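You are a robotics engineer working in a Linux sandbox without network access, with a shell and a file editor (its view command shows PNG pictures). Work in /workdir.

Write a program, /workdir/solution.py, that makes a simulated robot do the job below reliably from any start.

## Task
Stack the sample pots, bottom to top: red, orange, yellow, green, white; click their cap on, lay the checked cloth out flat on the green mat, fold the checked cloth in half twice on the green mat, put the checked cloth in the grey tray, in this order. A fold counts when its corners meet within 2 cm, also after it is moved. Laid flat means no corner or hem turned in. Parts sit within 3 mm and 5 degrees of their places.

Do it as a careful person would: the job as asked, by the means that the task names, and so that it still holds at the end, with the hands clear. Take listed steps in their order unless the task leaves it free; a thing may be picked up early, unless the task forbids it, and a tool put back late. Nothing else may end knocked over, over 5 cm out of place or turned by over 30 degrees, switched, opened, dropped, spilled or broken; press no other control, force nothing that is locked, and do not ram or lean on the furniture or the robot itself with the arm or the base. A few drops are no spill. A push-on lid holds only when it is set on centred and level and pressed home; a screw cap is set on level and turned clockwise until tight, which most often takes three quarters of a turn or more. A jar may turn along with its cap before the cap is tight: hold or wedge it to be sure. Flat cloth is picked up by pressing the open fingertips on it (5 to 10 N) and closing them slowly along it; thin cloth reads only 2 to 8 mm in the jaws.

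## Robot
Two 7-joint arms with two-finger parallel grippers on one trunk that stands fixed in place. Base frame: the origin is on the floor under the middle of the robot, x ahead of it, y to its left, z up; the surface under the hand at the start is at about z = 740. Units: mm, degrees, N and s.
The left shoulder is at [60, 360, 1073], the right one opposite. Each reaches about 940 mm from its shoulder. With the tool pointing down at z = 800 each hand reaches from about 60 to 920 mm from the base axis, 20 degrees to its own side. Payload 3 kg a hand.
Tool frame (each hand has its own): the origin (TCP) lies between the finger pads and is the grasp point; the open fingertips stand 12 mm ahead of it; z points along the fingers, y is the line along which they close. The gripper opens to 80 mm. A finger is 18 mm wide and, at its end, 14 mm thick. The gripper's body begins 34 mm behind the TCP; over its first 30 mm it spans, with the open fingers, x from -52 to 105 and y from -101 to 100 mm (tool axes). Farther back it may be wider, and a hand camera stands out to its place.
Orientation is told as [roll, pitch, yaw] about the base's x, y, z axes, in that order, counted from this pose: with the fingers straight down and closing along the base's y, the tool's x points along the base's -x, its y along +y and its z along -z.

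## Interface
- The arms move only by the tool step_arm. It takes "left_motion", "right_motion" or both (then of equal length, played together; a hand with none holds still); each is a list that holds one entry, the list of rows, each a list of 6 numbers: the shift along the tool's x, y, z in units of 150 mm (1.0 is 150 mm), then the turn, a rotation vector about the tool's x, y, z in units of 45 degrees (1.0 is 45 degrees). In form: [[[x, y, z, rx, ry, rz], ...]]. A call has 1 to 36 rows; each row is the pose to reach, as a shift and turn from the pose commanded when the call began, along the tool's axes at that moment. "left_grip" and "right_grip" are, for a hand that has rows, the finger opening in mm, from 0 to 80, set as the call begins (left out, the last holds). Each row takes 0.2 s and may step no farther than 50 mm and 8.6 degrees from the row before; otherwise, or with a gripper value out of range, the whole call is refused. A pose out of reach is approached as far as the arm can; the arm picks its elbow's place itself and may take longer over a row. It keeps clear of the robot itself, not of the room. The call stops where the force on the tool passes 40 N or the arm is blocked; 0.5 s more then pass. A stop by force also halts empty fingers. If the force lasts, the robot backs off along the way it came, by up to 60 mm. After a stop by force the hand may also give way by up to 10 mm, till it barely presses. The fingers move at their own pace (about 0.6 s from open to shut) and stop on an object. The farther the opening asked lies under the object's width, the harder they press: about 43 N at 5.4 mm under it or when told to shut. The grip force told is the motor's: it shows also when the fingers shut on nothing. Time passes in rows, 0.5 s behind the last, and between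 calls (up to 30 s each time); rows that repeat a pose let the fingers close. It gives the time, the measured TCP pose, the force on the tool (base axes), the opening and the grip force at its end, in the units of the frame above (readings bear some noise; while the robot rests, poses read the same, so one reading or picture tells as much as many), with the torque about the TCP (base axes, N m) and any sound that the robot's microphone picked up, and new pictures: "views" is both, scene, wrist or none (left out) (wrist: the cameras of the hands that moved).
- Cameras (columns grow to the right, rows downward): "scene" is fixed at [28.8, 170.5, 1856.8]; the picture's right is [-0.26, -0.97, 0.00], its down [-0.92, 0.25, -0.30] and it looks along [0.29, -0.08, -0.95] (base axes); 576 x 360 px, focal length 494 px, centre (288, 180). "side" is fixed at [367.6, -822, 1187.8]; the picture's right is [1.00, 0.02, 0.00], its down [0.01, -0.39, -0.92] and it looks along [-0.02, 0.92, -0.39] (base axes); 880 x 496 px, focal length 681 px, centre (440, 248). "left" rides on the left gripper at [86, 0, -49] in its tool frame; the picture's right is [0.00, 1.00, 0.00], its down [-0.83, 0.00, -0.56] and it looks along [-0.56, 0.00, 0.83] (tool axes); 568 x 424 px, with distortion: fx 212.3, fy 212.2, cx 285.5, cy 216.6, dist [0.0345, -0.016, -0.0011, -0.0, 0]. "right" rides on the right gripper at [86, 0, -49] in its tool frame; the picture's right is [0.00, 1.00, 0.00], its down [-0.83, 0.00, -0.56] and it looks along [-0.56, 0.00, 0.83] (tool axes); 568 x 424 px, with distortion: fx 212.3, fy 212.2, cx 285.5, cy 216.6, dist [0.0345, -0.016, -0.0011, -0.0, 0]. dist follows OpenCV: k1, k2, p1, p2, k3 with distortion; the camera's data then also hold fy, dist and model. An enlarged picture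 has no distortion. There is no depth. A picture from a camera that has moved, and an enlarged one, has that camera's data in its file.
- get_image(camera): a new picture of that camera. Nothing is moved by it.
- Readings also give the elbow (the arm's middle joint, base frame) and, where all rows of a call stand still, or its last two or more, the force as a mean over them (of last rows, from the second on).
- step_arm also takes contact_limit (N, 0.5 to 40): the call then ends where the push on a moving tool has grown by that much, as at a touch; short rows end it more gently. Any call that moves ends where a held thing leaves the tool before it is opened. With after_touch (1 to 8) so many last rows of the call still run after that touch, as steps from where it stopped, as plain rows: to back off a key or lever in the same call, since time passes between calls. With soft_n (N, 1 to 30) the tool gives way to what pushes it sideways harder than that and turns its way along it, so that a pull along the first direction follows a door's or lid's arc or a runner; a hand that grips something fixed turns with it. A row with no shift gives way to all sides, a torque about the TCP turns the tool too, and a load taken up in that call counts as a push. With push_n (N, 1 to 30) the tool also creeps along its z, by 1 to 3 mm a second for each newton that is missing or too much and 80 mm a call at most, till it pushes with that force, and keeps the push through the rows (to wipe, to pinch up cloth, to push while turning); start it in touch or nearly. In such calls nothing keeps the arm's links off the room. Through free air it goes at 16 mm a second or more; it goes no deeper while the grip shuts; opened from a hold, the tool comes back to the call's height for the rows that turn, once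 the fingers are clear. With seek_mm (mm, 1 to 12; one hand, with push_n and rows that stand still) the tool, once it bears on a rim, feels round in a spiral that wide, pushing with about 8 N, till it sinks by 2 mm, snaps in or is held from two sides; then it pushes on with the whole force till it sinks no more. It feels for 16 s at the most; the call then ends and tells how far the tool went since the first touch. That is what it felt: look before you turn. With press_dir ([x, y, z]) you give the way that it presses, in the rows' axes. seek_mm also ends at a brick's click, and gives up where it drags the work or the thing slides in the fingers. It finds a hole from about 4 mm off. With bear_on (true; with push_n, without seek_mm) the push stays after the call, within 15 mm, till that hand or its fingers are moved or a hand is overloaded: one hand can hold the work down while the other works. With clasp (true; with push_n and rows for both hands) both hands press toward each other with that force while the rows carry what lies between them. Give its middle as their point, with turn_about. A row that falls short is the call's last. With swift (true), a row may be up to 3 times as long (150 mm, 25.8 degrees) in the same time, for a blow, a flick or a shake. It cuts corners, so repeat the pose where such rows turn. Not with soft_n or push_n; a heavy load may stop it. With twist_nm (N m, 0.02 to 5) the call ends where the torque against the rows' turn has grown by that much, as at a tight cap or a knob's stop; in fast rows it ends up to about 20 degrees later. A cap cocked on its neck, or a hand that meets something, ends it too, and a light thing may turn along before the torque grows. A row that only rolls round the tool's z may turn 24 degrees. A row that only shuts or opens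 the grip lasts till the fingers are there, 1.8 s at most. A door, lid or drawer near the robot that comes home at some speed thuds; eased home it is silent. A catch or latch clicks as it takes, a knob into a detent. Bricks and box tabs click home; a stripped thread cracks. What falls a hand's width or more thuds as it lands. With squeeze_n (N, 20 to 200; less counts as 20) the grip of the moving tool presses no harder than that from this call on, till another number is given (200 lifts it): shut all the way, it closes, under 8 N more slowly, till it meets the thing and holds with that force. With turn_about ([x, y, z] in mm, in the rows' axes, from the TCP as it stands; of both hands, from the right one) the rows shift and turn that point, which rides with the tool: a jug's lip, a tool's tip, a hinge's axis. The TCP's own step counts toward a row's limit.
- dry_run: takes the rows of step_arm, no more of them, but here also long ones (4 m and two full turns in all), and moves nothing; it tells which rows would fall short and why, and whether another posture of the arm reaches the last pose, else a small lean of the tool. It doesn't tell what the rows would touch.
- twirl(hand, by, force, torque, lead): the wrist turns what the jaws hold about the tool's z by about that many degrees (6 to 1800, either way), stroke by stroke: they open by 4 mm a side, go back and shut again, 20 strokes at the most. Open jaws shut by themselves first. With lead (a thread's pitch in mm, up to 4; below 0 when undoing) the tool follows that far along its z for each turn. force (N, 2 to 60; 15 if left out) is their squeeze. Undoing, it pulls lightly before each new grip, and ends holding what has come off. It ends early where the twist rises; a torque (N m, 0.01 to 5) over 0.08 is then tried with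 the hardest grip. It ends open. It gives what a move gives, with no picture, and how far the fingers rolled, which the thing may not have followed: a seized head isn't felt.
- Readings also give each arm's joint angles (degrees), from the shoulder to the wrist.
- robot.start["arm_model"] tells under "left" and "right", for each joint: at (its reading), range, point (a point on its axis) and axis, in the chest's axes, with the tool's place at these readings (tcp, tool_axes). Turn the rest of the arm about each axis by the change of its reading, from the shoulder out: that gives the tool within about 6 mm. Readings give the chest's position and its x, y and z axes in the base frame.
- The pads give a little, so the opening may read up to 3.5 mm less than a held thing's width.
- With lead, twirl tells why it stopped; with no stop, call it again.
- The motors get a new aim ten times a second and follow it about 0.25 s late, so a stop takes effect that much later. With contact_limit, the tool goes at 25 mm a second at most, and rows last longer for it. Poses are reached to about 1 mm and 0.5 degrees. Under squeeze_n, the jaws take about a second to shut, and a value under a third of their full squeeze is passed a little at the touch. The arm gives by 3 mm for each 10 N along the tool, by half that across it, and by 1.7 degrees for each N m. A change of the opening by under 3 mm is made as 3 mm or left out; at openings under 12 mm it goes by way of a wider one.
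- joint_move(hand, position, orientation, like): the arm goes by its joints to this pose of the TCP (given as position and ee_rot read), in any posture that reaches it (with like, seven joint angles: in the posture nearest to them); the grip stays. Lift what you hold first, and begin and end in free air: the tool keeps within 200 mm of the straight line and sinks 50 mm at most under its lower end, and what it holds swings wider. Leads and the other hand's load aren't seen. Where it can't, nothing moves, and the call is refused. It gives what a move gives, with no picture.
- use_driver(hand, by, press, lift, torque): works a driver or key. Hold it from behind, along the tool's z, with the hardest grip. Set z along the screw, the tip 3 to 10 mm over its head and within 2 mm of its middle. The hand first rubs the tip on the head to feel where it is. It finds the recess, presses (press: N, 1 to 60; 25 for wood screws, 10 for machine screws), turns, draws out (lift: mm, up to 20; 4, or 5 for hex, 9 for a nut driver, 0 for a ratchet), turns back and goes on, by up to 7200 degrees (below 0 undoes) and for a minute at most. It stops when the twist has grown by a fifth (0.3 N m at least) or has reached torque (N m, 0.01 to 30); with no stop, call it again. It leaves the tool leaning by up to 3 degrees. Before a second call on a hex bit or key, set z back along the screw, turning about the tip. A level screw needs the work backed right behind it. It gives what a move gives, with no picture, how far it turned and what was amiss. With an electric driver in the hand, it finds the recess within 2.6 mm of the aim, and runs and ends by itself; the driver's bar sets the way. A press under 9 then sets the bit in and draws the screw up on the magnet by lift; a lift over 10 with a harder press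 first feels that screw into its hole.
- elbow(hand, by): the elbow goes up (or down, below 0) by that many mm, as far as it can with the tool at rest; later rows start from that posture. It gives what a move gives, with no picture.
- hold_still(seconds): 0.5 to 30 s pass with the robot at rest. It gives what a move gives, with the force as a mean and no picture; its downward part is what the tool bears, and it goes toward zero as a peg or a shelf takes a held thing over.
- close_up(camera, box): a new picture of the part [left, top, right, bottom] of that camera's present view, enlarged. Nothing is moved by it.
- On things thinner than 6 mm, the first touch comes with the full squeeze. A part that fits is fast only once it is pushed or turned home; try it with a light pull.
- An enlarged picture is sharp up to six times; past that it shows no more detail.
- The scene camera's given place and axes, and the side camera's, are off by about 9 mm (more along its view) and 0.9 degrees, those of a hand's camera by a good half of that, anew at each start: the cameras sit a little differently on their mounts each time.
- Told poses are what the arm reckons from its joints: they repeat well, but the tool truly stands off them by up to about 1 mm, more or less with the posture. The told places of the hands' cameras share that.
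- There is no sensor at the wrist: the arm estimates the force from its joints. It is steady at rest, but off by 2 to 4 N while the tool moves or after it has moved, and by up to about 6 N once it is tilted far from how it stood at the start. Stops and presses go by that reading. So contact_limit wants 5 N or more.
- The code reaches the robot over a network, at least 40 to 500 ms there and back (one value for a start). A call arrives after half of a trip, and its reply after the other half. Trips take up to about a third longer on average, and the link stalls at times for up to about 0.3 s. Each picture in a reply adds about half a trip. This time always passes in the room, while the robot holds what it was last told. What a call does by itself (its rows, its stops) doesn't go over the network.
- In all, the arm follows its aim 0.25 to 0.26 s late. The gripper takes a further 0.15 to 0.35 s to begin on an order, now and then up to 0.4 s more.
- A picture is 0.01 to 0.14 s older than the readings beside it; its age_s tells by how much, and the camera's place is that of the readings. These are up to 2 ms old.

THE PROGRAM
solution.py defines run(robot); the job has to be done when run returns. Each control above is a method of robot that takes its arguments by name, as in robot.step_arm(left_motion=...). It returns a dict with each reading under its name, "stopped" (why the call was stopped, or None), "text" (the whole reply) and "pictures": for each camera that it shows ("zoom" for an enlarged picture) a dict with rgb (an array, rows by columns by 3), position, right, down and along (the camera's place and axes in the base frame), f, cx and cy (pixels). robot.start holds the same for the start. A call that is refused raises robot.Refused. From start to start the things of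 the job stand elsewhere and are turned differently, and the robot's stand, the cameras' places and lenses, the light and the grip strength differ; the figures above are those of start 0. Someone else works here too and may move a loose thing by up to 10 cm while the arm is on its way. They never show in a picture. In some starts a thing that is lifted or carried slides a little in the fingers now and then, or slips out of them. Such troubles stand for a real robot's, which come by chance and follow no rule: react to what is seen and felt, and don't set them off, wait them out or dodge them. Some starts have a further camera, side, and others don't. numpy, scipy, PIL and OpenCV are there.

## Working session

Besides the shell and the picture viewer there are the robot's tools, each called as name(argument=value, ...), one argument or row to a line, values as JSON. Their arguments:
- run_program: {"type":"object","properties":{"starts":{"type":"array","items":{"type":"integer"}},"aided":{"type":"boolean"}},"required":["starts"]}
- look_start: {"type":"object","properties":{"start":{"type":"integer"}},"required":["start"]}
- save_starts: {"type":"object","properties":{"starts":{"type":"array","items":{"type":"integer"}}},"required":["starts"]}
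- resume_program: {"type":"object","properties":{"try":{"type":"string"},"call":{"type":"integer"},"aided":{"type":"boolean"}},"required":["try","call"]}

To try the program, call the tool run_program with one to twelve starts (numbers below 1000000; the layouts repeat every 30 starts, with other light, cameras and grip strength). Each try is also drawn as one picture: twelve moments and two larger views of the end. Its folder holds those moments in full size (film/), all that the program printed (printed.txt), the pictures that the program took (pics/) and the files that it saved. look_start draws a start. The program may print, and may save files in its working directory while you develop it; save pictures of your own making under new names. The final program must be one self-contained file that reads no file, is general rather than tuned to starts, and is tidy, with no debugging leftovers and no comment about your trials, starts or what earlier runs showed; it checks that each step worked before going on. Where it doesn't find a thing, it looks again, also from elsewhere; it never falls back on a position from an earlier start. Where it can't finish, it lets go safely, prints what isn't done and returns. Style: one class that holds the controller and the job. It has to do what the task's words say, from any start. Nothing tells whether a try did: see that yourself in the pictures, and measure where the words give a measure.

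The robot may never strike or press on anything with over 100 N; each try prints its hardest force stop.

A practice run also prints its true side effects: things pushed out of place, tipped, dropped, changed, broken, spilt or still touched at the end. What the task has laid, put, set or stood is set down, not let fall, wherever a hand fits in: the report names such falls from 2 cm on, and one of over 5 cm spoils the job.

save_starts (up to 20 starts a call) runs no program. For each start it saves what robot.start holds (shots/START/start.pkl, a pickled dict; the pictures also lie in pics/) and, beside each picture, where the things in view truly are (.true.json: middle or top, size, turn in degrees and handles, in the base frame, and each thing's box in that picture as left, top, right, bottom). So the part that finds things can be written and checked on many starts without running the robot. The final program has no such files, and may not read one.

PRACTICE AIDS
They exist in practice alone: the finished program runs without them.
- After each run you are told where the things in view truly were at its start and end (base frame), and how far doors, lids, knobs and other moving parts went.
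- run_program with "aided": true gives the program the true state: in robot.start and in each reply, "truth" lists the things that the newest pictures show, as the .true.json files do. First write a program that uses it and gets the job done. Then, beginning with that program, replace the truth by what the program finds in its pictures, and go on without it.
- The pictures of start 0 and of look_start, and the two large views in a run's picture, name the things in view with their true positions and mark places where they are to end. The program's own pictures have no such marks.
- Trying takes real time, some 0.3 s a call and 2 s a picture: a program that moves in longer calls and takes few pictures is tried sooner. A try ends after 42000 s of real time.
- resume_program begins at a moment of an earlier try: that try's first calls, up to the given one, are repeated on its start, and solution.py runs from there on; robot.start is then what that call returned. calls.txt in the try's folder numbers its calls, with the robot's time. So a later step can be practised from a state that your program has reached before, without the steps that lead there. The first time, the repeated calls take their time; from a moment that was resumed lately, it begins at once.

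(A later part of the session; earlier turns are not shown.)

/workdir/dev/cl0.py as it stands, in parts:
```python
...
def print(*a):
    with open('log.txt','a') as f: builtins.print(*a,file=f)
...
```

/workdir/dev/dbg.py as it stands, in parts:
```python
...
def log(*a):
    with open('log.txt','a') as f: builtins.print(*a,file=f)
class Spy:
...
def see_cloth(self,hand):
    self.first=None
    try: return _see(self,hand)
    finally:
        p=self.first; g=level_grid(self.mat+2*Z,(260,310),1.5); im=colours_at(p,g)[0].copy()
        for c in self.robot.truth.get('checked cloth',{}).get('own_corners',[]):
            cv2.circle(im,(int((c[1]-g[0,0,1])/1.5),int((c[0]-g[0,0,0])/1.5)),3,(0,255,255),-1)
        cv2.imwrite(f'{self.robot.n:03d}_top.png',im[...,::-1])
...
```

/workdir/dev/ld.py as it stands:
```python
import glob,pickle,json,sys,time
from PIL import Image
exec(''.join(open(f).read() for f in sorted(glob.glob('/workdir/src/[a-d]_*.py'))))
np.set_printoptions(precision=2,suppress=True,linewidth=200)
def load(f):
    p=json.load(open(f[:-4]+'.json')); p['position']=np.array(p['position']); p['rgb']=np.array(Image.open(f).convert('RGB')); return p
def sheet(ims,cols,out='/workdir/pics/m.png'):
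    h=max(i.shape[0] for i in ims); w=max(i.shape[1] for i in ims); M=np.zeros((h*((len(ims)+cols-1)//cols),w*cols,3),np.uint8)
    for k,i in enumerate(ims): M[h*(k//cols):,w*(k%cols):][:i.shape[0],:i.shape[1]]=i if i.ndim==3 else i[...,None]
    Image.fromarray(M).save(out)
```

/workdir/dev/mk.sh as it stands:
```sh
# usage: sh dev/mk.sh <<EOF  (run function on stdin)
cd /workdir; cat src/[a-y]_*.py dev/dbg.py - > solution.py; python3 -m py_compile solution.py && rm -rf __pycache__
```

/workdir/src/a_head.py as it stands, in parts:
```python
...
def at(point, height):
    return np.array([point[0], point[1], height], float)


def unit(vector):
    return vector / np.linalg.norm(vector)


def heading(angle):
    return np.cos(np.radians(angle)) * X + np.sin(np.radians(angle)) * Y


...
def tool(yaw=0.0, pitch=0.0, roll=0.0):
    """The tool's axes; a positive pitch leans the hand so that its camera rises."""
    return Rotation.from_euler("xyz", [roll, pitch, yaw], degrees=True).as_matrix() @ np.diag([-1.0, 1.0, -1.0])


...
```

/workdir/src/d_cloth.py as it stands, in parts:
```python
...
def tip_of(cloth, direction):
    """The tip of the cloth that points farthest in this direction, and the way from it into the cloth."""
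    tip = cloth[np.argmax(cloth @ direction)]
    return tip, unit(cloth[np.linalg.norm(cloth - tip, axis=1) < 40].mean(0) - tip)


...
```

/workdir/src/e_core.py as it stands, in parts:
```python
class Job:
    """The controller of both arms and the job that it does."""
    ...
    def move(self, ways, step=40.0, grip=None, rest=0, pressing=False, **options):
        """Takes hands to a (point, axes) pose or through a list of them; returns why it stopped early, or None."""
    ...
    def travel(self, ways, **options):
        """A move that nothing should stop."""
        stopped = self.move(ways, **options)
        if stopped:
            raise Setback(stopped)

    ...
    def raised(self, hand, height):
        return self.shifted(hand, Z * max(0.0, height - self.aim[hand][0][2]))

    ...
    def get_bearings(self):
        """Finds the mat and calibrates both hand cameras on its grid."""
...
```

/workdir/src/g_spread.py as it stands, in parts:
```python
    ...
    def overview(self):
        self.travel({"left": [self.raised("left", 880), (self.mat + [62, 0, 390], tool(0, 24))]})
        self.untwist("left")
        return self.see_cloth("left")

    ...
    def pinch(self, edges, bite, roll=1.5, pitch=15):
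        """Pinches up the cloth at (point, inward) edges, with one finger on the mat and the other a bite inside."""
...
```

run_program(
  starts=[0,1,3,7,8,13],
  aided=true,
)

```text
start 0: the program ran to its end; ended at 81 s after 42 calls; force stops 1, the hardest at 51 N; side effects: checked cloth is still touched; picture: runs/029_start0/film.png
truly, at the start (base frame, mm): red sample pot middle [400.0, -55.0, 760.0], turned -60.0 degrees; orange sample pot middle [297.0, -209.0, 760.0], turned -106.0 degrees; yellow sample pot middle [383.0, -254.0, 760.0], turned -173.0 degrees; green sample pot middle [391.0, -165.0, 760.0], turned -12.0 degrees; white sample pot middle [306.0, -25.0, 760.0], turned -89.0 degrees; black pot cap middle [299.0, -120.0, 748.0], turned -164.0 degrees; checked cloth middle [446.0, 252.0, 763.0], its own corners [[419.0, 197.0, 741.0], [489.0, 141.0, 741.0], [401.0, 228.0, 800.0], [364.0, 399.0, 741.0]], 19% lying open; green mat top [498.0, 295.0, 740.0], turned -90.0 degrees; grey tray top [573.0, -145.0, 744.0], turned -90.0 degrees; grey tray middle [573.0, -145.0, 755.0], turned -90.0 degrees
truly, at the end (base frame, mm): red sample pot middle [400.0, -55.0, 760.0], turned -60.0 degrees; orange sample pot middle [297.0, -209.0, 760.0], turned -106.0 degrees; yellow sample pot middle [383.0, -254.0, 760.0], turned -173.0 degrees; green sample pot middle [391.0, -165.0, 760.0], turned -12.0 degrees; white sample pot middle [306.0, -25.0, 760.0], turned -89.0 degrees; black pot cap middle [299.0, -120.0, 748.0], turned -164.0 degrees; checked cloth middle [603.0, 363.0, 752.0], its own corners [[442.0, 293.0, 741.0], [581.0, 115.0, 741.0], [586.0, 462.0, 741.0], [685.0, 574.0, 786.0]], 44% lying open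; green mat top [498.0, 295.0, 740.0], turned -90.0 degrees; grey tray top [573.0, -145.0, 744.0], turned -90.0 degrees; yellow t-shirt middle [392.0, 744.0, 770.0], its own corners (two of the hem, then the upper outer ends) [[314.0, 765.0, 742.0], [380.0, 716.0, 744.0], [379.0, 659.0, 741.0], [337.0, 834.0, 741.0]], the middle of its top edge [490.0, 720.0, 749.0], 17% lying open; grey tray middle [573.0, -145.0, 755.0], turned -90.0 degrees

start 1: the program ran to its end; ended at 97 s after 42 calls; force stops 0; side effects: checked cloth is still touched; picture: runs/029_start1/film.png
truly, at the start (base frame, mm): red sample pot middle [408.0, -1.0, 760.0], turned -73.0 degrees; orange sample pot middle [286.0, -239.0, 760.0], turned -174.0 degrees; yellow sample pot middle [363.0, -256.0, 760.0], turned 92.0 degrees; green sample pot middle [403.0, -148.0, 760.0], turned -98.0 degrees; white sample pot middle [304.0, -26.0, 760.0], turned -91.0 degrees; black pot cap middle [321.0, -100.0, 748.0], turned -170.0 degrees; checked cloth middle [503.0, 198.0, 765.0], its own corners [[478.0, 144.0, 742.0], [548.0, 99.0, 743.0], [448.0, 193.0, 741.0], [447.0, 354.0, 741.0]], 17% lying open; green mat top [498.0, 295.0, 740.0], turned -90.0 degrees; grey tray top [573.0, -145.0, 744.0], turned -90.0 degrees; grey tray middle [573.0, -145.0, 755.0], turned -90.0 degrees
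truly, at the end (base frame, mm): red sample pot middle [408.0, -1.0, 760.0], turned -73.0 degrees; orange sample pot middle [286.0, -239.0, 760.0], turned -174.0 degrees; yellow sample pot middle [363.0, -256.0, 760.0], turned 92.0 degrees; green sample pot middle [403.0, -148.0, 760.0], turned -98.0 degrees; white sample pot middle [304.0, -26.0, 760.0], turned -91.0 degrees; black pot cap middle [321.0, -100.0, 748.0], turned -170.0 degrees; checked cloth middle [593.0, 356.0, 752.0], its own corners [[445.0, 290.0, 741.0], [556.0, 183.0, 741.0], [671.0, 385.0, 741.0], [696.0, 573.0, 793.0]], 39% lying open; green mat top [498.0, 295.0, 740.0], turned -90.0 degrees; grey tray top [573.0, -145.0, 744.0], turned -90.0 degrees; yellow t-shirt middle [392.0, 744.0, 770.0], its own corners (two of the hem, then the upper outer ends) [[314.0, 765.0, 742.0], [380.0, 716.0, 744.0], [379.0, 659.0, 741.0], [337.0, 834.0, 741.0]], the middle of its top edge [490.0, 720.0, 749.0], 17% lying open; grey tray middle [573.0, -145.0, 755.0], turned -90.0 degrees

start 3: the program ran to its end; ended at 80 s after 42 calls; force stops 0; side effects: checked cloth is still touched; picture: runs/029_start3/film.png
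truly, at the start (base frame, mm): red sample pot middle [404.0, -155.0, 760.0], turned -146.0 degrees; orange sample pot middle [307.0, -307.0, 760.0], turned 158.0 degrees; yellow sample pot middle [388.0, -306.0, 760.0], turned -86.0 degrees; green sample pot middle [391.0, -233.0, 760.0], turned -90.0 degrees; white sample pot middle [314.0, -147.0, 760.0], turned 46.0 degrees; black pot cap middle [311.0, -230.0, 748.0], turned 179.0 degrees; checked cloth middle [459.0, 93.0, 766.0], its own corners [[442.0, 54.0, 741.0], [490.0, -5.0, 743.0], [411.0, 74.0, 766.0], [412.0, 249.0, 741.0]], 16% lying open; green mat top [498.0, 195.0, 740.0], turned -90.0 degrees; grey tray top [573.0, -245.0, 744.0], turned -90.0 degrees; grey tray middle [573.0, -245.0, 755.0], turned -90.0 degrees
truly, at the end (base frame, mm): red sample pot middle [404.0, -155.0, 760.0], turned -146.0 degrees; orange sample pot middle [307.0, -307.0, 760.0], turned 158.0 degrees; yellow sample pot middle [388.0, -306.0, 760.0], turned -86.0 degrees; green sample pot middle [391.0, -233.0, 760.0], turned -90.0 degrees; white sample pot middle [314.0, -147.0, 760.0], turned 46.0 degrees; black pot cap middle [311.0, -230.0, 748.0], turned 179.0 degrees; checked cloth middle [578.0, 281.0, 750.0], its own corners [[464.0, 178.0, 750.0], [470.0, 117.0, 741.0], [668.0, 231.0, 741.0], [691.0, 472.0, 793.0]], 37% lying open; green mat top [498.0, 195.0, 740.0], turned -90.0 degrees; grey tray top [573.0, -245.0, 744.0], turned -90.0 degrees; yellow t-shirt middle [392.0, 644.0, 770.0], its own corners (two of the hem, then the upper outer ends) [[314.0, 665.0, 742.0], [380.0, 616.0, 744.0], [379.0, 559.0, 741.0], [337.0, 734.0, 741.0]], the middle of its top edge [490.0, 620.0, 749.0], 17% lying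 open; grey tray middle [573.0, -245.0, 755.0], turned -90.0 degrees

start 7: the program ran to its end; ended at 94 s after 42 calls; force stops 0; side effects: checked cloth is still touched; picture: runs/029_start7/film.png
truly, at the start (base frame, mm): red sample pot middle [394.0, 50.0, 760.0], turned 6.0 degrees; orange sample pot middle [303.0, -157.0, 760.0], turned -87.0 degrees; yellow sample pot middle [383.0, -128.0, 760.0], turned -92.0 degrees; green sample pot middle [397.0, -49.0, 760.0], turned 36.0 degrees; white sample pot middle [307.0, 37.0, 760.0], turned -125.0 degrees; black pot cap middle [302.0, -61.0, 748.0], turned 5.0 degrees; checked cloth middle [445.0, 388.0, 763.0], its own corners [[411.0, 348.0, 741.0], [492.0, 271.0, 744.0], [400.0, 348.0, 741.0], [386.0, 559.0, 743.0]], 19% lying open; grey tray top [573.0, -45.0, 744.0], turned -90.0 degrees; grey tray middle [573.0, -45.0, 755.0], turned -90.0 degrees
truly, at the end (base frame, mm): red sample pot middle [394.0, 50.0, 760.0], turned 6.0 degrees; orange sample pot middle [303.0, -157.0, 760.0], turned -87.0 degrees; yellow sample pot middle [383.0, -128.0, 760.0], turned -92.0 degrees; green sample pot middle [397.0, -49.0, 760.0], turned 36.0 degrees; white sample pot middle [307.0, 37.0, 760.0], turned -125.0 degrees; black pot cap middle [302.0, -61.0, 748.0], turned 5.0 degrees; checked cloth middle [572.0, 472.0, 752.0], its own corners [[458.0, 366.0, 747.0], [483.0, 284.0, 746.0], [586.0, 421.0, 746.0], [691.0, 672.0, 793.0]], 33% lying open; green mat top [498.0, 395.0, 740.0], turned -90.0 degrees; grey tray top [573.0, -45.0, 744.0], turned -90.0 degrees; yellow t-shirt middle [391.0, 845.0, 770.0], its own corners (two of the hem, then the upper outer ends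) [[314.0, 866.0, 742.0], [380.0, 816.0, 744.0], [379.0, 759.0, 741.0], [336.0, 934.0, 741.0]], the middle of its top edge [490.0, 820.0, 749.0], 17% lying open; grey tray middle [573.0, -45.0, 755.0], turned -90.0 degrees

start 8: the program ran to its end; ended at 80 s after 42 calls; force stops 0; side effects: checked cloth is still touched; picture: runs/029_start8/film.png
truly, at the start (base frame, mm): red sample pot middle [397.0, 17.0, 760.0], turned -23.0 degrees; orange sample pot middle [322.0, -185.0, 760.0], turned -80.0 degrees; yellow sample pot middle [404.0, -174.0, 760.0], turned 61.0 degrees; green sample pot middle [391.0, -77.0, 760.0], turned -114.0 degrees; white sample pot middle [302.0, 39.0, 760.0], turned -103.0 degrees; black pot cap middle [299.0, -55.0, 748.0], turned -153.0 degrees; checked cloth middle [486.0, 278.0, 764.0], its own corners [[459.0, 250.0, 741.0], [525.0, 181.0, 741.0], [432.0, 258.0, 772.0], [423.0, 429.0, 741.0]], 17% lying open; green mat top [498.0, 345.0, 740.0], turned -90.0 degrees; grey tray top [573.0, -95.0, 744.0], turned -90.0 degrees; grey tray middle [573.0, -95.0, 755.0], turned -90.0 degrees
truly, at the end (base frame, mm): red sample pot middle [397.0, 17.0, 760.0], turned -23.0 degrees; orange sample pot middle [322.0, -185.0, 760.0], turned -80.0 degrees; yellow sample pot middle [404.0, -174.0, 760.0], turned 61.0 degrees; green sample pot middle [391.0, -77.0, 760.0], turned -114.0 degrees; white sample pot middle [302.0, 39.0, 760.0], turned -103.0 degrees; black pot cap middle [299.0, -55.0, 748.0], turned -153.0 degrees; checked cloth middle [586.0, 411.0, 751.0], its own corners [[479.0, 305.0, 755.0], [461.0, 206.0, 741.0], [668.0, 403.0, 741.0], [694.0, 623.0, 790.0]], 42% lying open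; green mat top [498.0, 345.0, 740.0], turned -90.0 degrees; grey tray top [573.0, -95.0, 744.0], turned -90.0 degrees; yellow t-shirt middle [391.0, 795.0, 770.0], its own corners (two of the hem, then the upper outer ends) [[314.0, 816.0, 742.0], [380.0, 766.0, 744.0], [379.0, 709.0, 741.0], [336.0, 884.0, 741.0]], the middle of its top edge [490.0, 770.0, 749.0], 17% lying open; grey tray middle [573.0, -95.0, 755.0], turned -90.0 degrees

start 13: the program ran to its end; ended at 89 s after 42 calls; force stops 0; side effects: checked cloth is still touched; picture: runs/029_start13/film.png
truly, at the start (base frame, mm): red sample pot middle [400.0, -21.0, 760.0], turned -39.0 degrees; orange sample pot middle [317.0, -235.0, 760.0], turned -104.0 degrees; yellow sample pot middle [407.0, -229.0, 760.0], turned -97.0 degrees; green sample pot middle [372.0, -146.0, 760.0], turned -90.0 degrees; white sample pot middle [297.0, -1.0, 760.0], turned -86.0 degrees; black pot cap middle [286.0, -140.0, 748.0], turned 157.0 degrees; checked cloth middle [414.0, 301.0, 761.0], its own corners [[395.0, 262.0, 741.0], [483.0, 210.0, 741.0], [353.0, 311.0, 741.0], [399.0, 489.0, 743.0]], 24% lying open; green mat top [498.0, 295.0, 740.0], turned -90.0 degrees; grey tray top [573.0, -145.0, 744.0], turned -90.0 degrees; grey tray middle [573.0, -145.0, 755.0], turned -90.0 degrees; yellow t-shirt middle [391.0, 745.0, 770.0], its own corners (two of the hem, then the upper outer ends) [[314.0, 766.0, 742.0], [380.0, 716.0, 744.0], [379.0, 659.0, 741.0], [336.0, 834.0, 741.0]], the middle of its top edge [490.0, 720.0, 749.0], 17% lying open
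truly, at the end (base frame, mm): red sample pot middle [400.0, -21.0, 760.0], turned -39.0 degrees; orange sample pot middle [317.0, -235.0, 760.0], turned -104.0 degrees; yellow sample pot middle [407.0, -229.0, 760.0], turned -97.0 degrees; green sample pot middle [372.0, -146.0, 760.0], turned -90.0 degrees; white sample pot middle [297.0, -1.0, 760.0], turned -86.0 degrees; black pot cap middle [286.0, -140.0, 748.0], turned 157.0 degrees; checked cloth middle [595.0, 383.0, 754.0], its own corners [[626.0, 257.0, 741.0], [472.0, 183.0, 741.0], [450.0, 404.0, 741.0], [700.0, 602.0, 792.0]], 39% lying open; green mat top [498.0, 295.0, 740.0], turned -90.0 degrees; grey tray top [573.0, -145.0, 744.0], turned -90.0 degrees; yellow t-shirt middle [391.0, 745.0, 770.0], its own corners (two of the hem, then the upper outer ends) [[314.0, 766.0, 742.0], [380.0, 716.0, 744.0], [379.0, 659.0, 741.0], [336.0, 834.0, 741.0]], the middle of its top edge [490.0, 720.0, 749.0], 17% lying open; grey tray middle [573.0, -145.0, 755.0], turned -90.0 degrees
```

```bash
cd /workdir && cat dev/rows.py && python3 dev/rows.py 4,380,330 '*' $(dev/L)
```

```text
import sys,glob
from PIL import Image, ImageDraw
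# usage: rows.py cols,w,h pattern dirs...
cols,w,h=map(int,sys.argv[1].split(',')); cells=[]
for d in sys.argv[3:]:
    cells+=sorted(glob.glob(d+'/[0-9]'+sys.argv[2]+'.png'))
    while len(cells)%cols: cells.append(None)
M=Image.new('RGB',(w*cols,h*(len(cells)//cols)))
for i,f in enumerate(cells):
    if f:
        im=Image.open(f).convert('RGB'); s=min(w/im.width,h/im.height); im=im.resize((int(im.width*s),int(im.height*s)),Image.LANCZOS)
        ImageDraw.Draw(im).text((2,2),f.split('start')[1][:-4],fill=(255,255,0)); M.paste(im,(w*(i%cols),h*(i//cols)))
M.save('/workdir/pics/m.png')
```

View /workdir/pics/m.png

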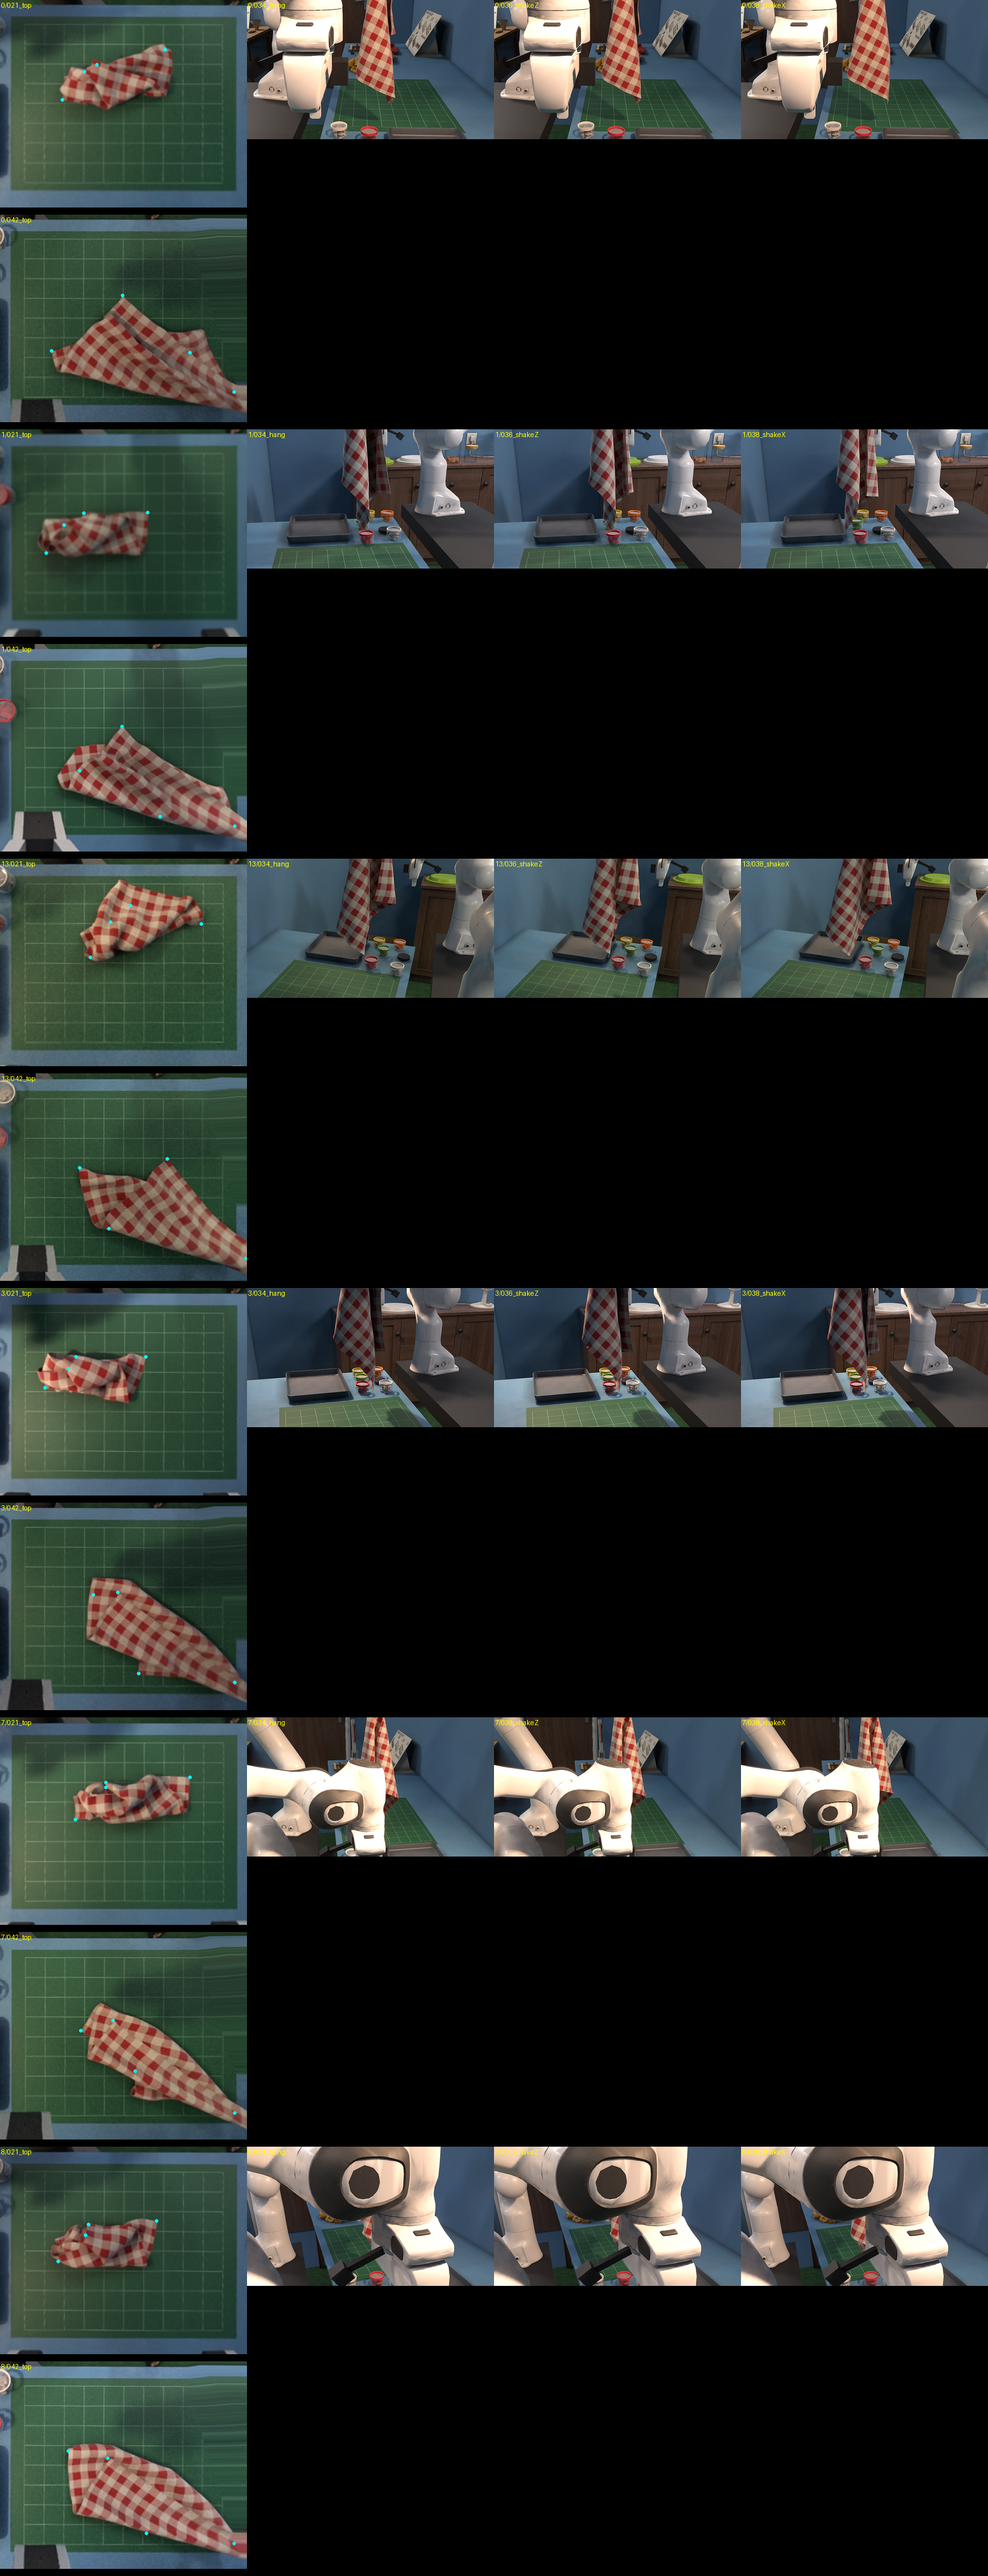

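```bash
cd /workdir && python3 -c "
import pickle,numpy as np
s=pickle.load(open('shots/0/start.pkl','rb'))
m=s['arm_model']['right']
print(type(m), m.keys() if isinstance(m,dict) else '')
print(m)
"; for d in $(dev/L); do grep shot $d/log.txt; done; cat dev/sub.py dev/ev.sh
```

```text
<class 'dict'> dict_keys(['at', 'range', 'point', 'axis', 'slides', 'tcp', 'tool_axes'])
{'at': [22.71, -1.88, 5.24, 127.75, 0.19, 54.13, 27.76], 'range': [[-164.0, 164.0], [-99.0, 99.0], [-164.0, 164.0], [6.0, 174.0], [-164.0, 164.0], [-33.0, 179.0], [-209.0, 119.0]], 'point': [[60.0, -360.0, 0.0], [60.0, -360.0, 0.0], [50.4, -364.0, 315.8], [123.3, -325.4, 318.5], [441.1, -157.3, 160.4], [441.1, -157.3, 160.4], [518.9, -116.3, 53.3]], 'axis': [[0.0, 0.0, 1.0], [-0.3861, 0.9225, 0.0], [-0.0303, -0.0127, 0.9995], [-0.4686, 0.8834, -0.003], [0.7167, 0.3782, -0.586], [-0.4668, 0.8843, -0.0002], [0.0, -0.0003, -1.0]], 'slides': [False, False, False, False, False, False, False], 'tcp': [518.9, -116.3, -46.7], 'tool_axes': [[-1.0, -0.0012, 0.0], [-0.0012, 1.0, -0.0003], [0.0, -0.0003, -1.0]]}
shot hang [[375, 128, 939], [467, 48, 822], [464, 77, 1041], [404, 75, 1325]] 0.11
shot shakeZ [[374, 127, 939], [470, 51, 820], [466, 79, 1040], [404, 74, 1325]] 0.11
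shot shakeX [[365, 133, 939], [483, 54, 819], [470, 110, 1041], [405, 74, 1325]] 0.12
shot hang [[351, 113, 941], [433, 70, 811], [420, 15, 1021], [416, 71, 1330]] 0.12
shot shakeZ [[382, 131, 942], [437, 78, 812], [421, 23, 1021], [415, 72, 1333]] 0.11
shot shakeX [[413, 156, 947], [468, 75, 810], [419, 19, 1016], [415, 73, 1332]] 0.1
shot hang [[499, 36, 965], [411, 113, 837], [387, 115, 1048], [418, 104, 1336]] 0.13
shot shakeZ [[493, 27, 964], [418, 93, 835], [410, 112, 1049], [417, 104, 1336]] 0.12
shot shakeX [[482, 39, 955], [443, 89, 831], [393, 110, 1047], [416, 104, 1336]] 0.12
shot hang [[361, -6, 939], [410, 14, 815], [415, -45, 1028], [410, -29, 1332]] 0.11
shot shakeZ [[361, 1, 939], [416, 25, 815], [417, -37, 1028], [410, -27, 1332]] 0.11
shot shakeX [[408, 32, 941], [414, 10, 810], [419, -35, 1026], [410, -27, 1332]] 0.11
shot hang [[333, 188, 942], [464, 216, 816], [424, 174, 1032], [410, 170, 1333]] 0.12
shot shakeZ [[346, 209, 942], [456, 230, 816], [422, 184, 1033], [412, 173, 1334]] 0.11
shot shakeX [[337, 171, 943], [453, 243, 816], [431, 172, 1029], [412, 173, 1334]] 0.12
shot hang [[370, 163, 939], [429, 184, 818], [416, 81, 1027], [409, 125, 1330]] 0.12
shot shakeZ [[375, 159, 938], [424, 157, 814], [421, 68, 1028], [411, 125, 1330]] 0.11
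shot shakeX [[393, 174, 938], [404, 137, 811], [418, 79, 1027], [412, 125, 1330]] 0.11
def sub(f,a,b):
    f='/workdir/src/'+f; s=open(f).read(); assert a in s,(f,a); open(f,'w').write(s.replace(a,b))
def between(f,a,b,new):
    f='/workdir/src/'+f; s=open(f).read(); i=s.index(a); k=s.index(b,i) if b else len(s); open(f,'w').write(s[:i]+new+s[k:])
# events of runs
for d in "$@"; do echo "== $d"; grep -E "^span|SETBACK|FLAT|FOLD|DONE|left the tool|END|limit at|blocked|meet|GIVE" $d/log.txt | sed -E 's/([0-9]\.[0-9]{2})[0-9]+/\1/g; s/ [lr]\[.*j3=[-0-9]+//; s/stopped in row [0-9]+ //; s/the force on the tool passed its //; s/the held thing //' | cut -c1-150 | tr '\n' ';'; echo; done
```

```bash
cd /workdir && sh dev/mk.sh <<'EOF'
def run(robot):
    j=Job(Spy(robot)); j.get_bearings(); m=j.mat
    j.pinch({"left": tip_of(j.overview(), heading(110))}, 30, pitch=25)
    p0=m+[-90,-220,0]; p1=m+[190,280,60]; d=unit(at(p1-p0,0))
    P=lambda s,h:(p0+s*d+h*Z,tool())
    j.travel({"left": j.raised("left", 900),'right':(m+[-40,-420,330],tool(70,-15))}, grip=0)
    V={'A':(0,[P(160,480)],25),'B':(0,[P(98,545)],49),'C':(0,[P(140,535)],148),
       'D':(180,[P(130,550),P(80,550),P(30,550),P(150,530)],148),'E':(350,[P(250,550),P(150,550),P(50,550),P(150,500)],148)}
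    for name in 'CDEBACDEBA':
        s,way,step=V[name]
        j.travel({'left':P(s,555)},step=45,rest=4)
        j.move({'left':way+[(p1,tool())]},step=step,swift=step>50,rest=1)
        cloth=j.see_cloth('right'); tip,inw=tip_of(cloth,-d)
        c=np.array(j.robot.truth['checked cloth']['own_corners'])
        log('RES',name,int((p1-c[1])@d),int(np.linalg.norm((tip-c[1])[:2])),int(c[1][2]))
EOF
```

```text
(no output)
```

run_program(
  starts=[0,1,3,7,8],
  aided=true,
)

```text
start 0: the program ran to its end; ended at 153 s after 73 calls; force stops 1, the hardest at 48 N; side effects: checked cloth is still touched; picture: runs/030_start0/film.png
truly, at the start (base frame, mm): red sample pot middle [400.0, -55.0, 760.0], turned -60.0 degrees; orange sample pot middle [297.0, -209.0, 760.0], turned -106.0 degrees; yellow sample pot middle [383.0, -254.0, 760.0], turned -173.0 degrees; green sample pot middle [391.0, -165.0, 760.0], turned -12.0 degrees; white sample pot middle [306.0, -25.0, 760.0], turned -89.0 degrees; black pot cap middle [299.0, -120.0, 748.0], turned -164.0 degrees; checked cloth middle [446.0, 252.0, 763.0], its own corners [[419.0, 197.0, 741.0], [489.0, 141.0, 741.0], [401.0, 228.0, 800.0], [364.0, 399.0, 741.0]], 19% lying open; green mat top [498.0, 295.0, 740.0], turned -90.0 degrees; grey tray top [573.0, -145.0, 744.0], turned -90.0 degrees; grey tray middle [573.0, -145.0, 755.0], turned -90.0 degrees
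truly, at the end (base frame, mm): red sample pot middle [400.0, -55.0, 760.0], turned -60.0 degrees; orange sample pot middle [297.0, -209.0, 760.0], turned -106.0 degrees; yellow sample pot middle [383.0, -254.0, 760.0], turned -173.0 degrees; green sample pot middle [391.0, -165.0, 760.0], turned -12.0 degrees; white sample pot middle [306.0, -25.0, 760.0], turned -89.0 degrees; black pot cap middle [299.0, -120.0, 748.0], turned -164.0 degrees; checked cloth middle [574.0, 389.0, 756.0], its own corners [[460.0, 306.0, 743.0], [451.0, 239.0, 741.0], [671.0, 393.0, 743.0], [684.0, 575.0, 781.0]], 28% lying open; green mat top [498.0, 295.0, 740.0], turned -90.0 degrees; grey tray top [573.0, -145.0, 744.0], turned -90.0 degrees; yellow t-shirt middle [392.0, 744.0, 770.0], its own corners (two of the hem, then the upper outer ends) [[314.0, 765.0, 742.0], [380.0, 716.0, 744.0], [379.0, 659.0, 741.0], [337.0, 834.0, 741.0]], the middle of its top edge [490.0, 720.0, 749.0], 17% lying open; grey tray middle [573.0, -145.0, 755.0], turned -90.0 degrees

start 1: the program ran to its end; ended at 182 s after 73 calls; force stops 0; side effects: checked cloth is still touched; picture: runs/030_start1/film.png
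truly, at the start (base frame, mm): red sample pot middle [408.0, -1.0, 760.0], turned -73.0 degrees; orange sample pot middle [286.0, -239.0, 760.0], turned -174.0 degrees; yellow sample pot middle [363.0, -256.0, 760.0], turned 92.0 degrees; green sample pot middle [403.0, -148.0, 760.0], turned -98.0 degrees; white sample pot middle [304.0, -26.0, 760.0], turned -91.0 degrees; black pot cap middle [321.0, -100.0, 748.0], turned -170.0 degrees; checked cloth middle [503.0, 198.0, 765.0], its own corners [[478.0, 144.0, 742.0], [548.0, 99.0, 743.0], [448.0, 193.0, 741.0], [447.0, 354.0, 741.0]], 17% lying open; green mat top [498.0, 295.0, 740.0], turned -90.0 degrees; grey tray top [573.0, -145.0, 744.0], turned -90.0 degrees; grey tray middle [573.0, -145.0, 755.0], turned -90.0 degrees
truly, at the end (base frame, mm): red sample pot middle [408.0, -1.0, 760.0], turned -73.0 degrees; orange sample pot middle [286.0, -239.0, 760.0], turned -174.0 degrees; yellow sample pot middle [363.0, -256.0, 760.0], turned 92.0 degrees; green sample pot middle [403.0, -148.0, 760.0], turned -98.0 degrees; white sample pot middle [304.0, -26.0, 760.0], turned -91.0 degrees; black pot cap middle [321.0, -100.0, 748.0], turned -170.0 degrees; checked cloth middle [580.0, 377.0, 754.0], its own corners [[456.0, 285.0, 753.0], [472.0, 202.0, 743.0], [610.0, 322.0, 743.0], [696.0, 575.0, 792.0]], 33% lying open; green mat top [498.0, 295.0, 740.0], turned -90.0 degrees; grey tray top [573.0, -145.0, 744.0], turned -90.0 degrees; yellow t-shirt middle [392.0, 744.0, 770.0], its own corners (two of the hem, then the upper outer ends) [[314.0, 765.0, 742.0], [380.0, 716.0, 744.0], [379.0, 659.0, 741.0], [337.0, 834.0, 741.0]], the middle of its top edge [490.0, 720.0, 749.0], 17% lying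 open; grey tray middle [573.0, -145.0, 755.0], turned -90.0 degrees

start 3: the program ran to its end; ended at 145 s after 73 calls; force stops 0; side effects: checked cloth is still touched; picture: runs/030_start3/film.png
truly, at the start (base frame, mm): red sample pot middle [404.0, -155.0, 760.0], turned -146.0 degrees; orange sample pot middle [307.0, -307.0, 760.0], turned 158.0 degrees; yellow sample pot middle [388.0, -306.0, 760.0], turned -86.0 degrees; green sample pot middle [391.0, -233.0, 760.0], turned -90.0 degrees; white sample pot middle [314.0, -147.0, 760.0], turned 46.0 degrees; black pot cap middle [311.0, -230.0, 748.0], turned 179.0 degrees; checked cloth middle [459.0, 93.0, 766.0], its own corners [[442.0, 54.0, 741.0], [490.0, -5.0, 743.0], [411.0, 74.0, 766.0], [412.0, 249.0, 741.0]], 16% lying open; green mat top [498.0, 195.0, 740.0], turned -90.0 degrees; grey tray top [573.0, -245.0, 744.0], turned -90.0 degrees; grey tray middle [573.0, -245.0, 755.0], turned -90.0 degrees
truly, at the end (base frame, mm): red sample pot middle [404.0, -155.0, 760.0], turned -146.0 degrees; orange sample pot middle [307.0, -307.0, 760.0], turned 158.0 degrees; yellow sample pot middle [388.0, -306.0, 760.0], turned -86.0 degrees; green sample pot middle [391.0, -233.0, 760.0], turned -90.0 degrees; white sample pot middle [314.0, -147.0, 760.0], turned 46.0 degrees; black pot cap middle [311.0, -230.0, 748.0], turned 179.0 degrees; checked cloth middle [596.0, 276.0, 756.0], its own corners [[509.0, 257.0, 755.0], [532.0, 99.0, 741.0], [645.0, 291.0, 741.0], [694.0, 473.0, 794.0]], 33% lying open; green mat top [498.0, 195.0, 740.0], turned -90.0 degrees; grey tray top [573.0, -245.0, 744.0], turned -90.0 degrees; yellow t-shirt middle [392.0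, 644.0, 770.0], its own corners (two of the hem, then the upper outer ends) [[314.0, 665.0, 742.0], [380.0, 616.0, 744.0], [379.0, 559.0, 741.0], [337.0, 734.0, 741.0]], the middle of its top edge [490.0, 620.0, 749.0], 17% lying open; grey tray middle [573.0, -245.0, 755.0], turned -90.0 degrees

start 7: the program ran to its end; ended at 174 s after 73 calls; force stops 0; side effects: checked cloth is still touched; picture: runs/030_start7/film.png
truly, at the start (base frame, mm): red sample pot middle [394.0, 50.0, 760.0], turned 6.0 degrees; orange sample pot middle [303.0, -157.0, 760.0], turned -87.0 degrees; yellow sample pot middle [383.0, -128.0, 760.0], turned -92.0 degrees; green sample pot middle [397.0, -49.0, 760.0], turned 36.0 degrees; white sample pot middle [307.0, 37.0, 760.0], turned -125.0 degrees; black pot cap middle [302.0, -61.0, 748.0], turned 5.0 degrees; checked cloth middle [445.0, 388.0, 763.0], its own corners [[411.0, 348.0, 741.0], [492.0, 271.0, 744.0], [400.0, 348.0, 741.0], [386.0, 559.0, 743.0]], 19% lying open; grey tray top [573.0, -45.0, 744.0], turned -90.0 degrees; grey tray middle [573.0, -45.0, 755.0], turned -90.0 degrees
truly, at the end (base frame, mm): red sample pot middle [394.0, 50.0, 760.0], turned 6.0 degrees; orange sample pot middle [303.0, -157.0, 760.0], turned -87.0 degrees; yellow sample pot middle [383.0, -128.0, 760.0], turned -92.0 degrees; green sample pot middle [397.0, -49.0, 760.0], turned 36.0 degrees; white sample pot middle [307.0, 37.0, 760.0], turned -125.0 degrees; black pot cap middle [302.0, -61.0, 748.0], turned 5.0 degrees; checked cloth middle [599.0, 464.0, 755.0], its own corners [[459.0, 410.0, 741.0], [512.0, 296.0, 741.0], [643.0, 365.0, 749.0], [698.0, 675.0, 793.0]], 35% lying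 open; green mat top [498.0, 395.0, 740.0], turned -90.0 degrees; grey tray top [573.0, -45.0, 744.0], turned -90.0 degrees; yellow t-shirt middle [391.0, 845.0, 770.0], its own corners (two of the hem, then the upper outer ends) [[314.0, 866.0, 742.0], [380.0, 816.0, 744.0], [379.0, 759.0, 741.0], [336.0, 934.0, 741.0]], the middle of its top edge [490.0, 820.0, 749.0], 17% lying open; grey tray middle [573.0, -45.0, 755.0], turned -90.0 degrees

start 8: the program ran to its end; ended at 151 s after 73 calls; force stops 0; side effects: checked cloth is still touched; picture: runs/030_start8/film.png
truly, at the start (base frame, mm): red sample pot middle [397.0, 17.0, 760.0], turned -23.0 degrees; orange sample pot middle [322.0, -185.0, 760.0], turned -80.0 degrees; yellow sample pot middle [404.0, -174.0, 760.0], turned 61.0 degrees; green sample pot middle [391.0, -77.0, 760.0], turned -114.0 degrees; white sample pot middle [302.0, 39.0, 760.0], turned -103.0 degrees; black pot cap middle [299.0, -55.0, 748.0], turned -153.0 degrees; checked cloth middle [486.0, 278.0, 764.0], its own corners [[459.0, 250.0, 741.0], [525.0, 181.0, 741.0], [432.0, 258.0, 772.0], [423.0, 429.0, 741.0]], 17% lying open; green mat top [498.0, 345.0, 740.0], turned -90.0 degrees; grey tray top [573.0, -95.0, 744.0], turned -90.0 degrees; grey tray middle [573.0, -95.0, 755.0], turned -90.0 degrees
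truly, at the end (base frame, mm): red sample pot middle [397.0, 17.0, 760.0], turned -23.0 degrees; orange sample pot middle [322.0, -185.0, 760.0], turned -80.0 degrees; yellow sample pot middle [404.0, -174.0, 760.0], turned 61.0 degrees; green sample pot middle [391.0, -77.0, 760.0], turned -114.0 degrees; white sample pot middle [302.0, 39.0, 760.0], turned -103.0 degrees; black pot cap middle [299.0, -55.0, 748.0], turned -153.0 degrees; checked cloth middle [579.0, 425.0, 752.0], its own corners [[461.0, 328.0, 764.0], [480.0, 267.0, 741.0], [616.0, 335.0, 752.0], [691.0, 624.0, 793.0]], 36% lying open; green mat top [498.0, 345.0, 740.0], turned -90.0 degrees; grey tray top [573.0, -95.0, 744.0], turned -90.0 degrees; yellow t-shirt middle [391.0, 795.0, 770.0], its own corners (two of the hem, then the upper outer ends) [[314.0, 816.0, 742.0], [380.0, 766.0, 744.0], [379.0, 709.0, 741.0], [336.0, 884.0, 741.0]], the middle of its top edge [490.0, 770.0, 749.0], 17% lying open; grey tray middle [573.0, -95.0, 755.0], turned -90.0 degrees
```

```bash
cd /workdir; for v in A B C D E; do cat $(for d in $(dev/L); do echo $d/log.txt; done) | grep "RES $v" | cut -c7- | tr '\n' ';'; echo " $v"; done; cat dev/tops.py; python3 dev/tops.py 280 6 runs/030_start3 runs/030_start7
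```

```text
449 17 765;407 40 741;444 13 743;430 25 743;418 36 741;402 38 741;413 46 743;414 50 741;407 41 742;411 44 741; A
425 25 747;391 55 742;409 6 743;403 37 743;402 42 741;380 40 741;385 21 743;385 23 741;388 39 742;378 42 741; B
450 12 742;441 18 762;426 4 746;412 0 744;465 5 743;446 1 742;437 0 743;430 0 744;413 15 742;424 2 743; C
438 15 741;398 43 744;446 1 744;436 1 745;463 2 741;447 2 743;458 1 744;454 0 744;421 1 741;446 1 744; D
460 1 741;458 0 741;440 1 743;434 0 743;477 0 743;458 1 741;466 0 744;459 0 744;433 0 741;442 3 744; E
exec(open('/workdir/dev/ld.py').read())
# usage: tops.py cell cols dirs...   one row of top views per run
cell=float(sys.argv[1]); cols=int(sys.argv[2]); ims=[]
for d in sys.argv[3:]:
    for f in sorted(glob.glob(d+'/*see_cloth.pkl')) if not d.endswith('.pkl') else [d]:
        p,T,mat,pose=pickle.load(open(f,'rb'))
        if 'dist' in p and np.any(p['dist']): continue
        g=level_grid(mat+2*Z,(250,300),cell); im=colours_at(dict(p,rgb=cv2.GaussianBlur(p['rgb'],(0,0),.6*cell)),g)[0].copy()
        if 'checked cloth' in T:
            for c in T['checked cloth']['own_corners']:
                cv2.circle(im,(int((c[1]-g[0,0,1])/cell),int((c[0]-g[0,0,0])/cell)),2,(0,255,255),-1)
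        cv2.putText(im,f.split('start')[1].split('_')[0],(2,12),0,.45,(255,255,0)); ims.append(im)
    while len(ims)%cols and not d.endswith('.pkl'): ims.append(ims[-1]*0)
sheet(ims,cols)
```

View /workdir/pics/m.png

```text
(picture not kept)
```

```bash
cd /workdir && python3 dev/tops.py 2.4 6 runs/030_start3 runs/030_start7; grep -A1 -B3 "RES E" runs/030_start3/log.txt | cut -c1-200 | head -6
```

```text
#42 74.0 run<<module> l[ 578.8  278.8 1294.6] [-0.1  0.   0. ] F0.7 o2.7 g3 j3=11 
#43 76.8 run<<module> l[687.8 472.4 798.9] [-0.2  0.  -0.1] F0.5 o2.7 g4 j3=4 
cloth 0.3376117601886896 [ 38.7 198. ] [334.6 333.8] [[422, 246, 741], [464, 51, 743], [695, 243, 743], [692, 474, 793]] 0.45
RES E 477 0 743
#46 82.2 run<<module> l[ 408.2  -26.6 1294.6] [-0.2  0.   0. ] F0.3 o2.7 g4 j3=32 
--
```

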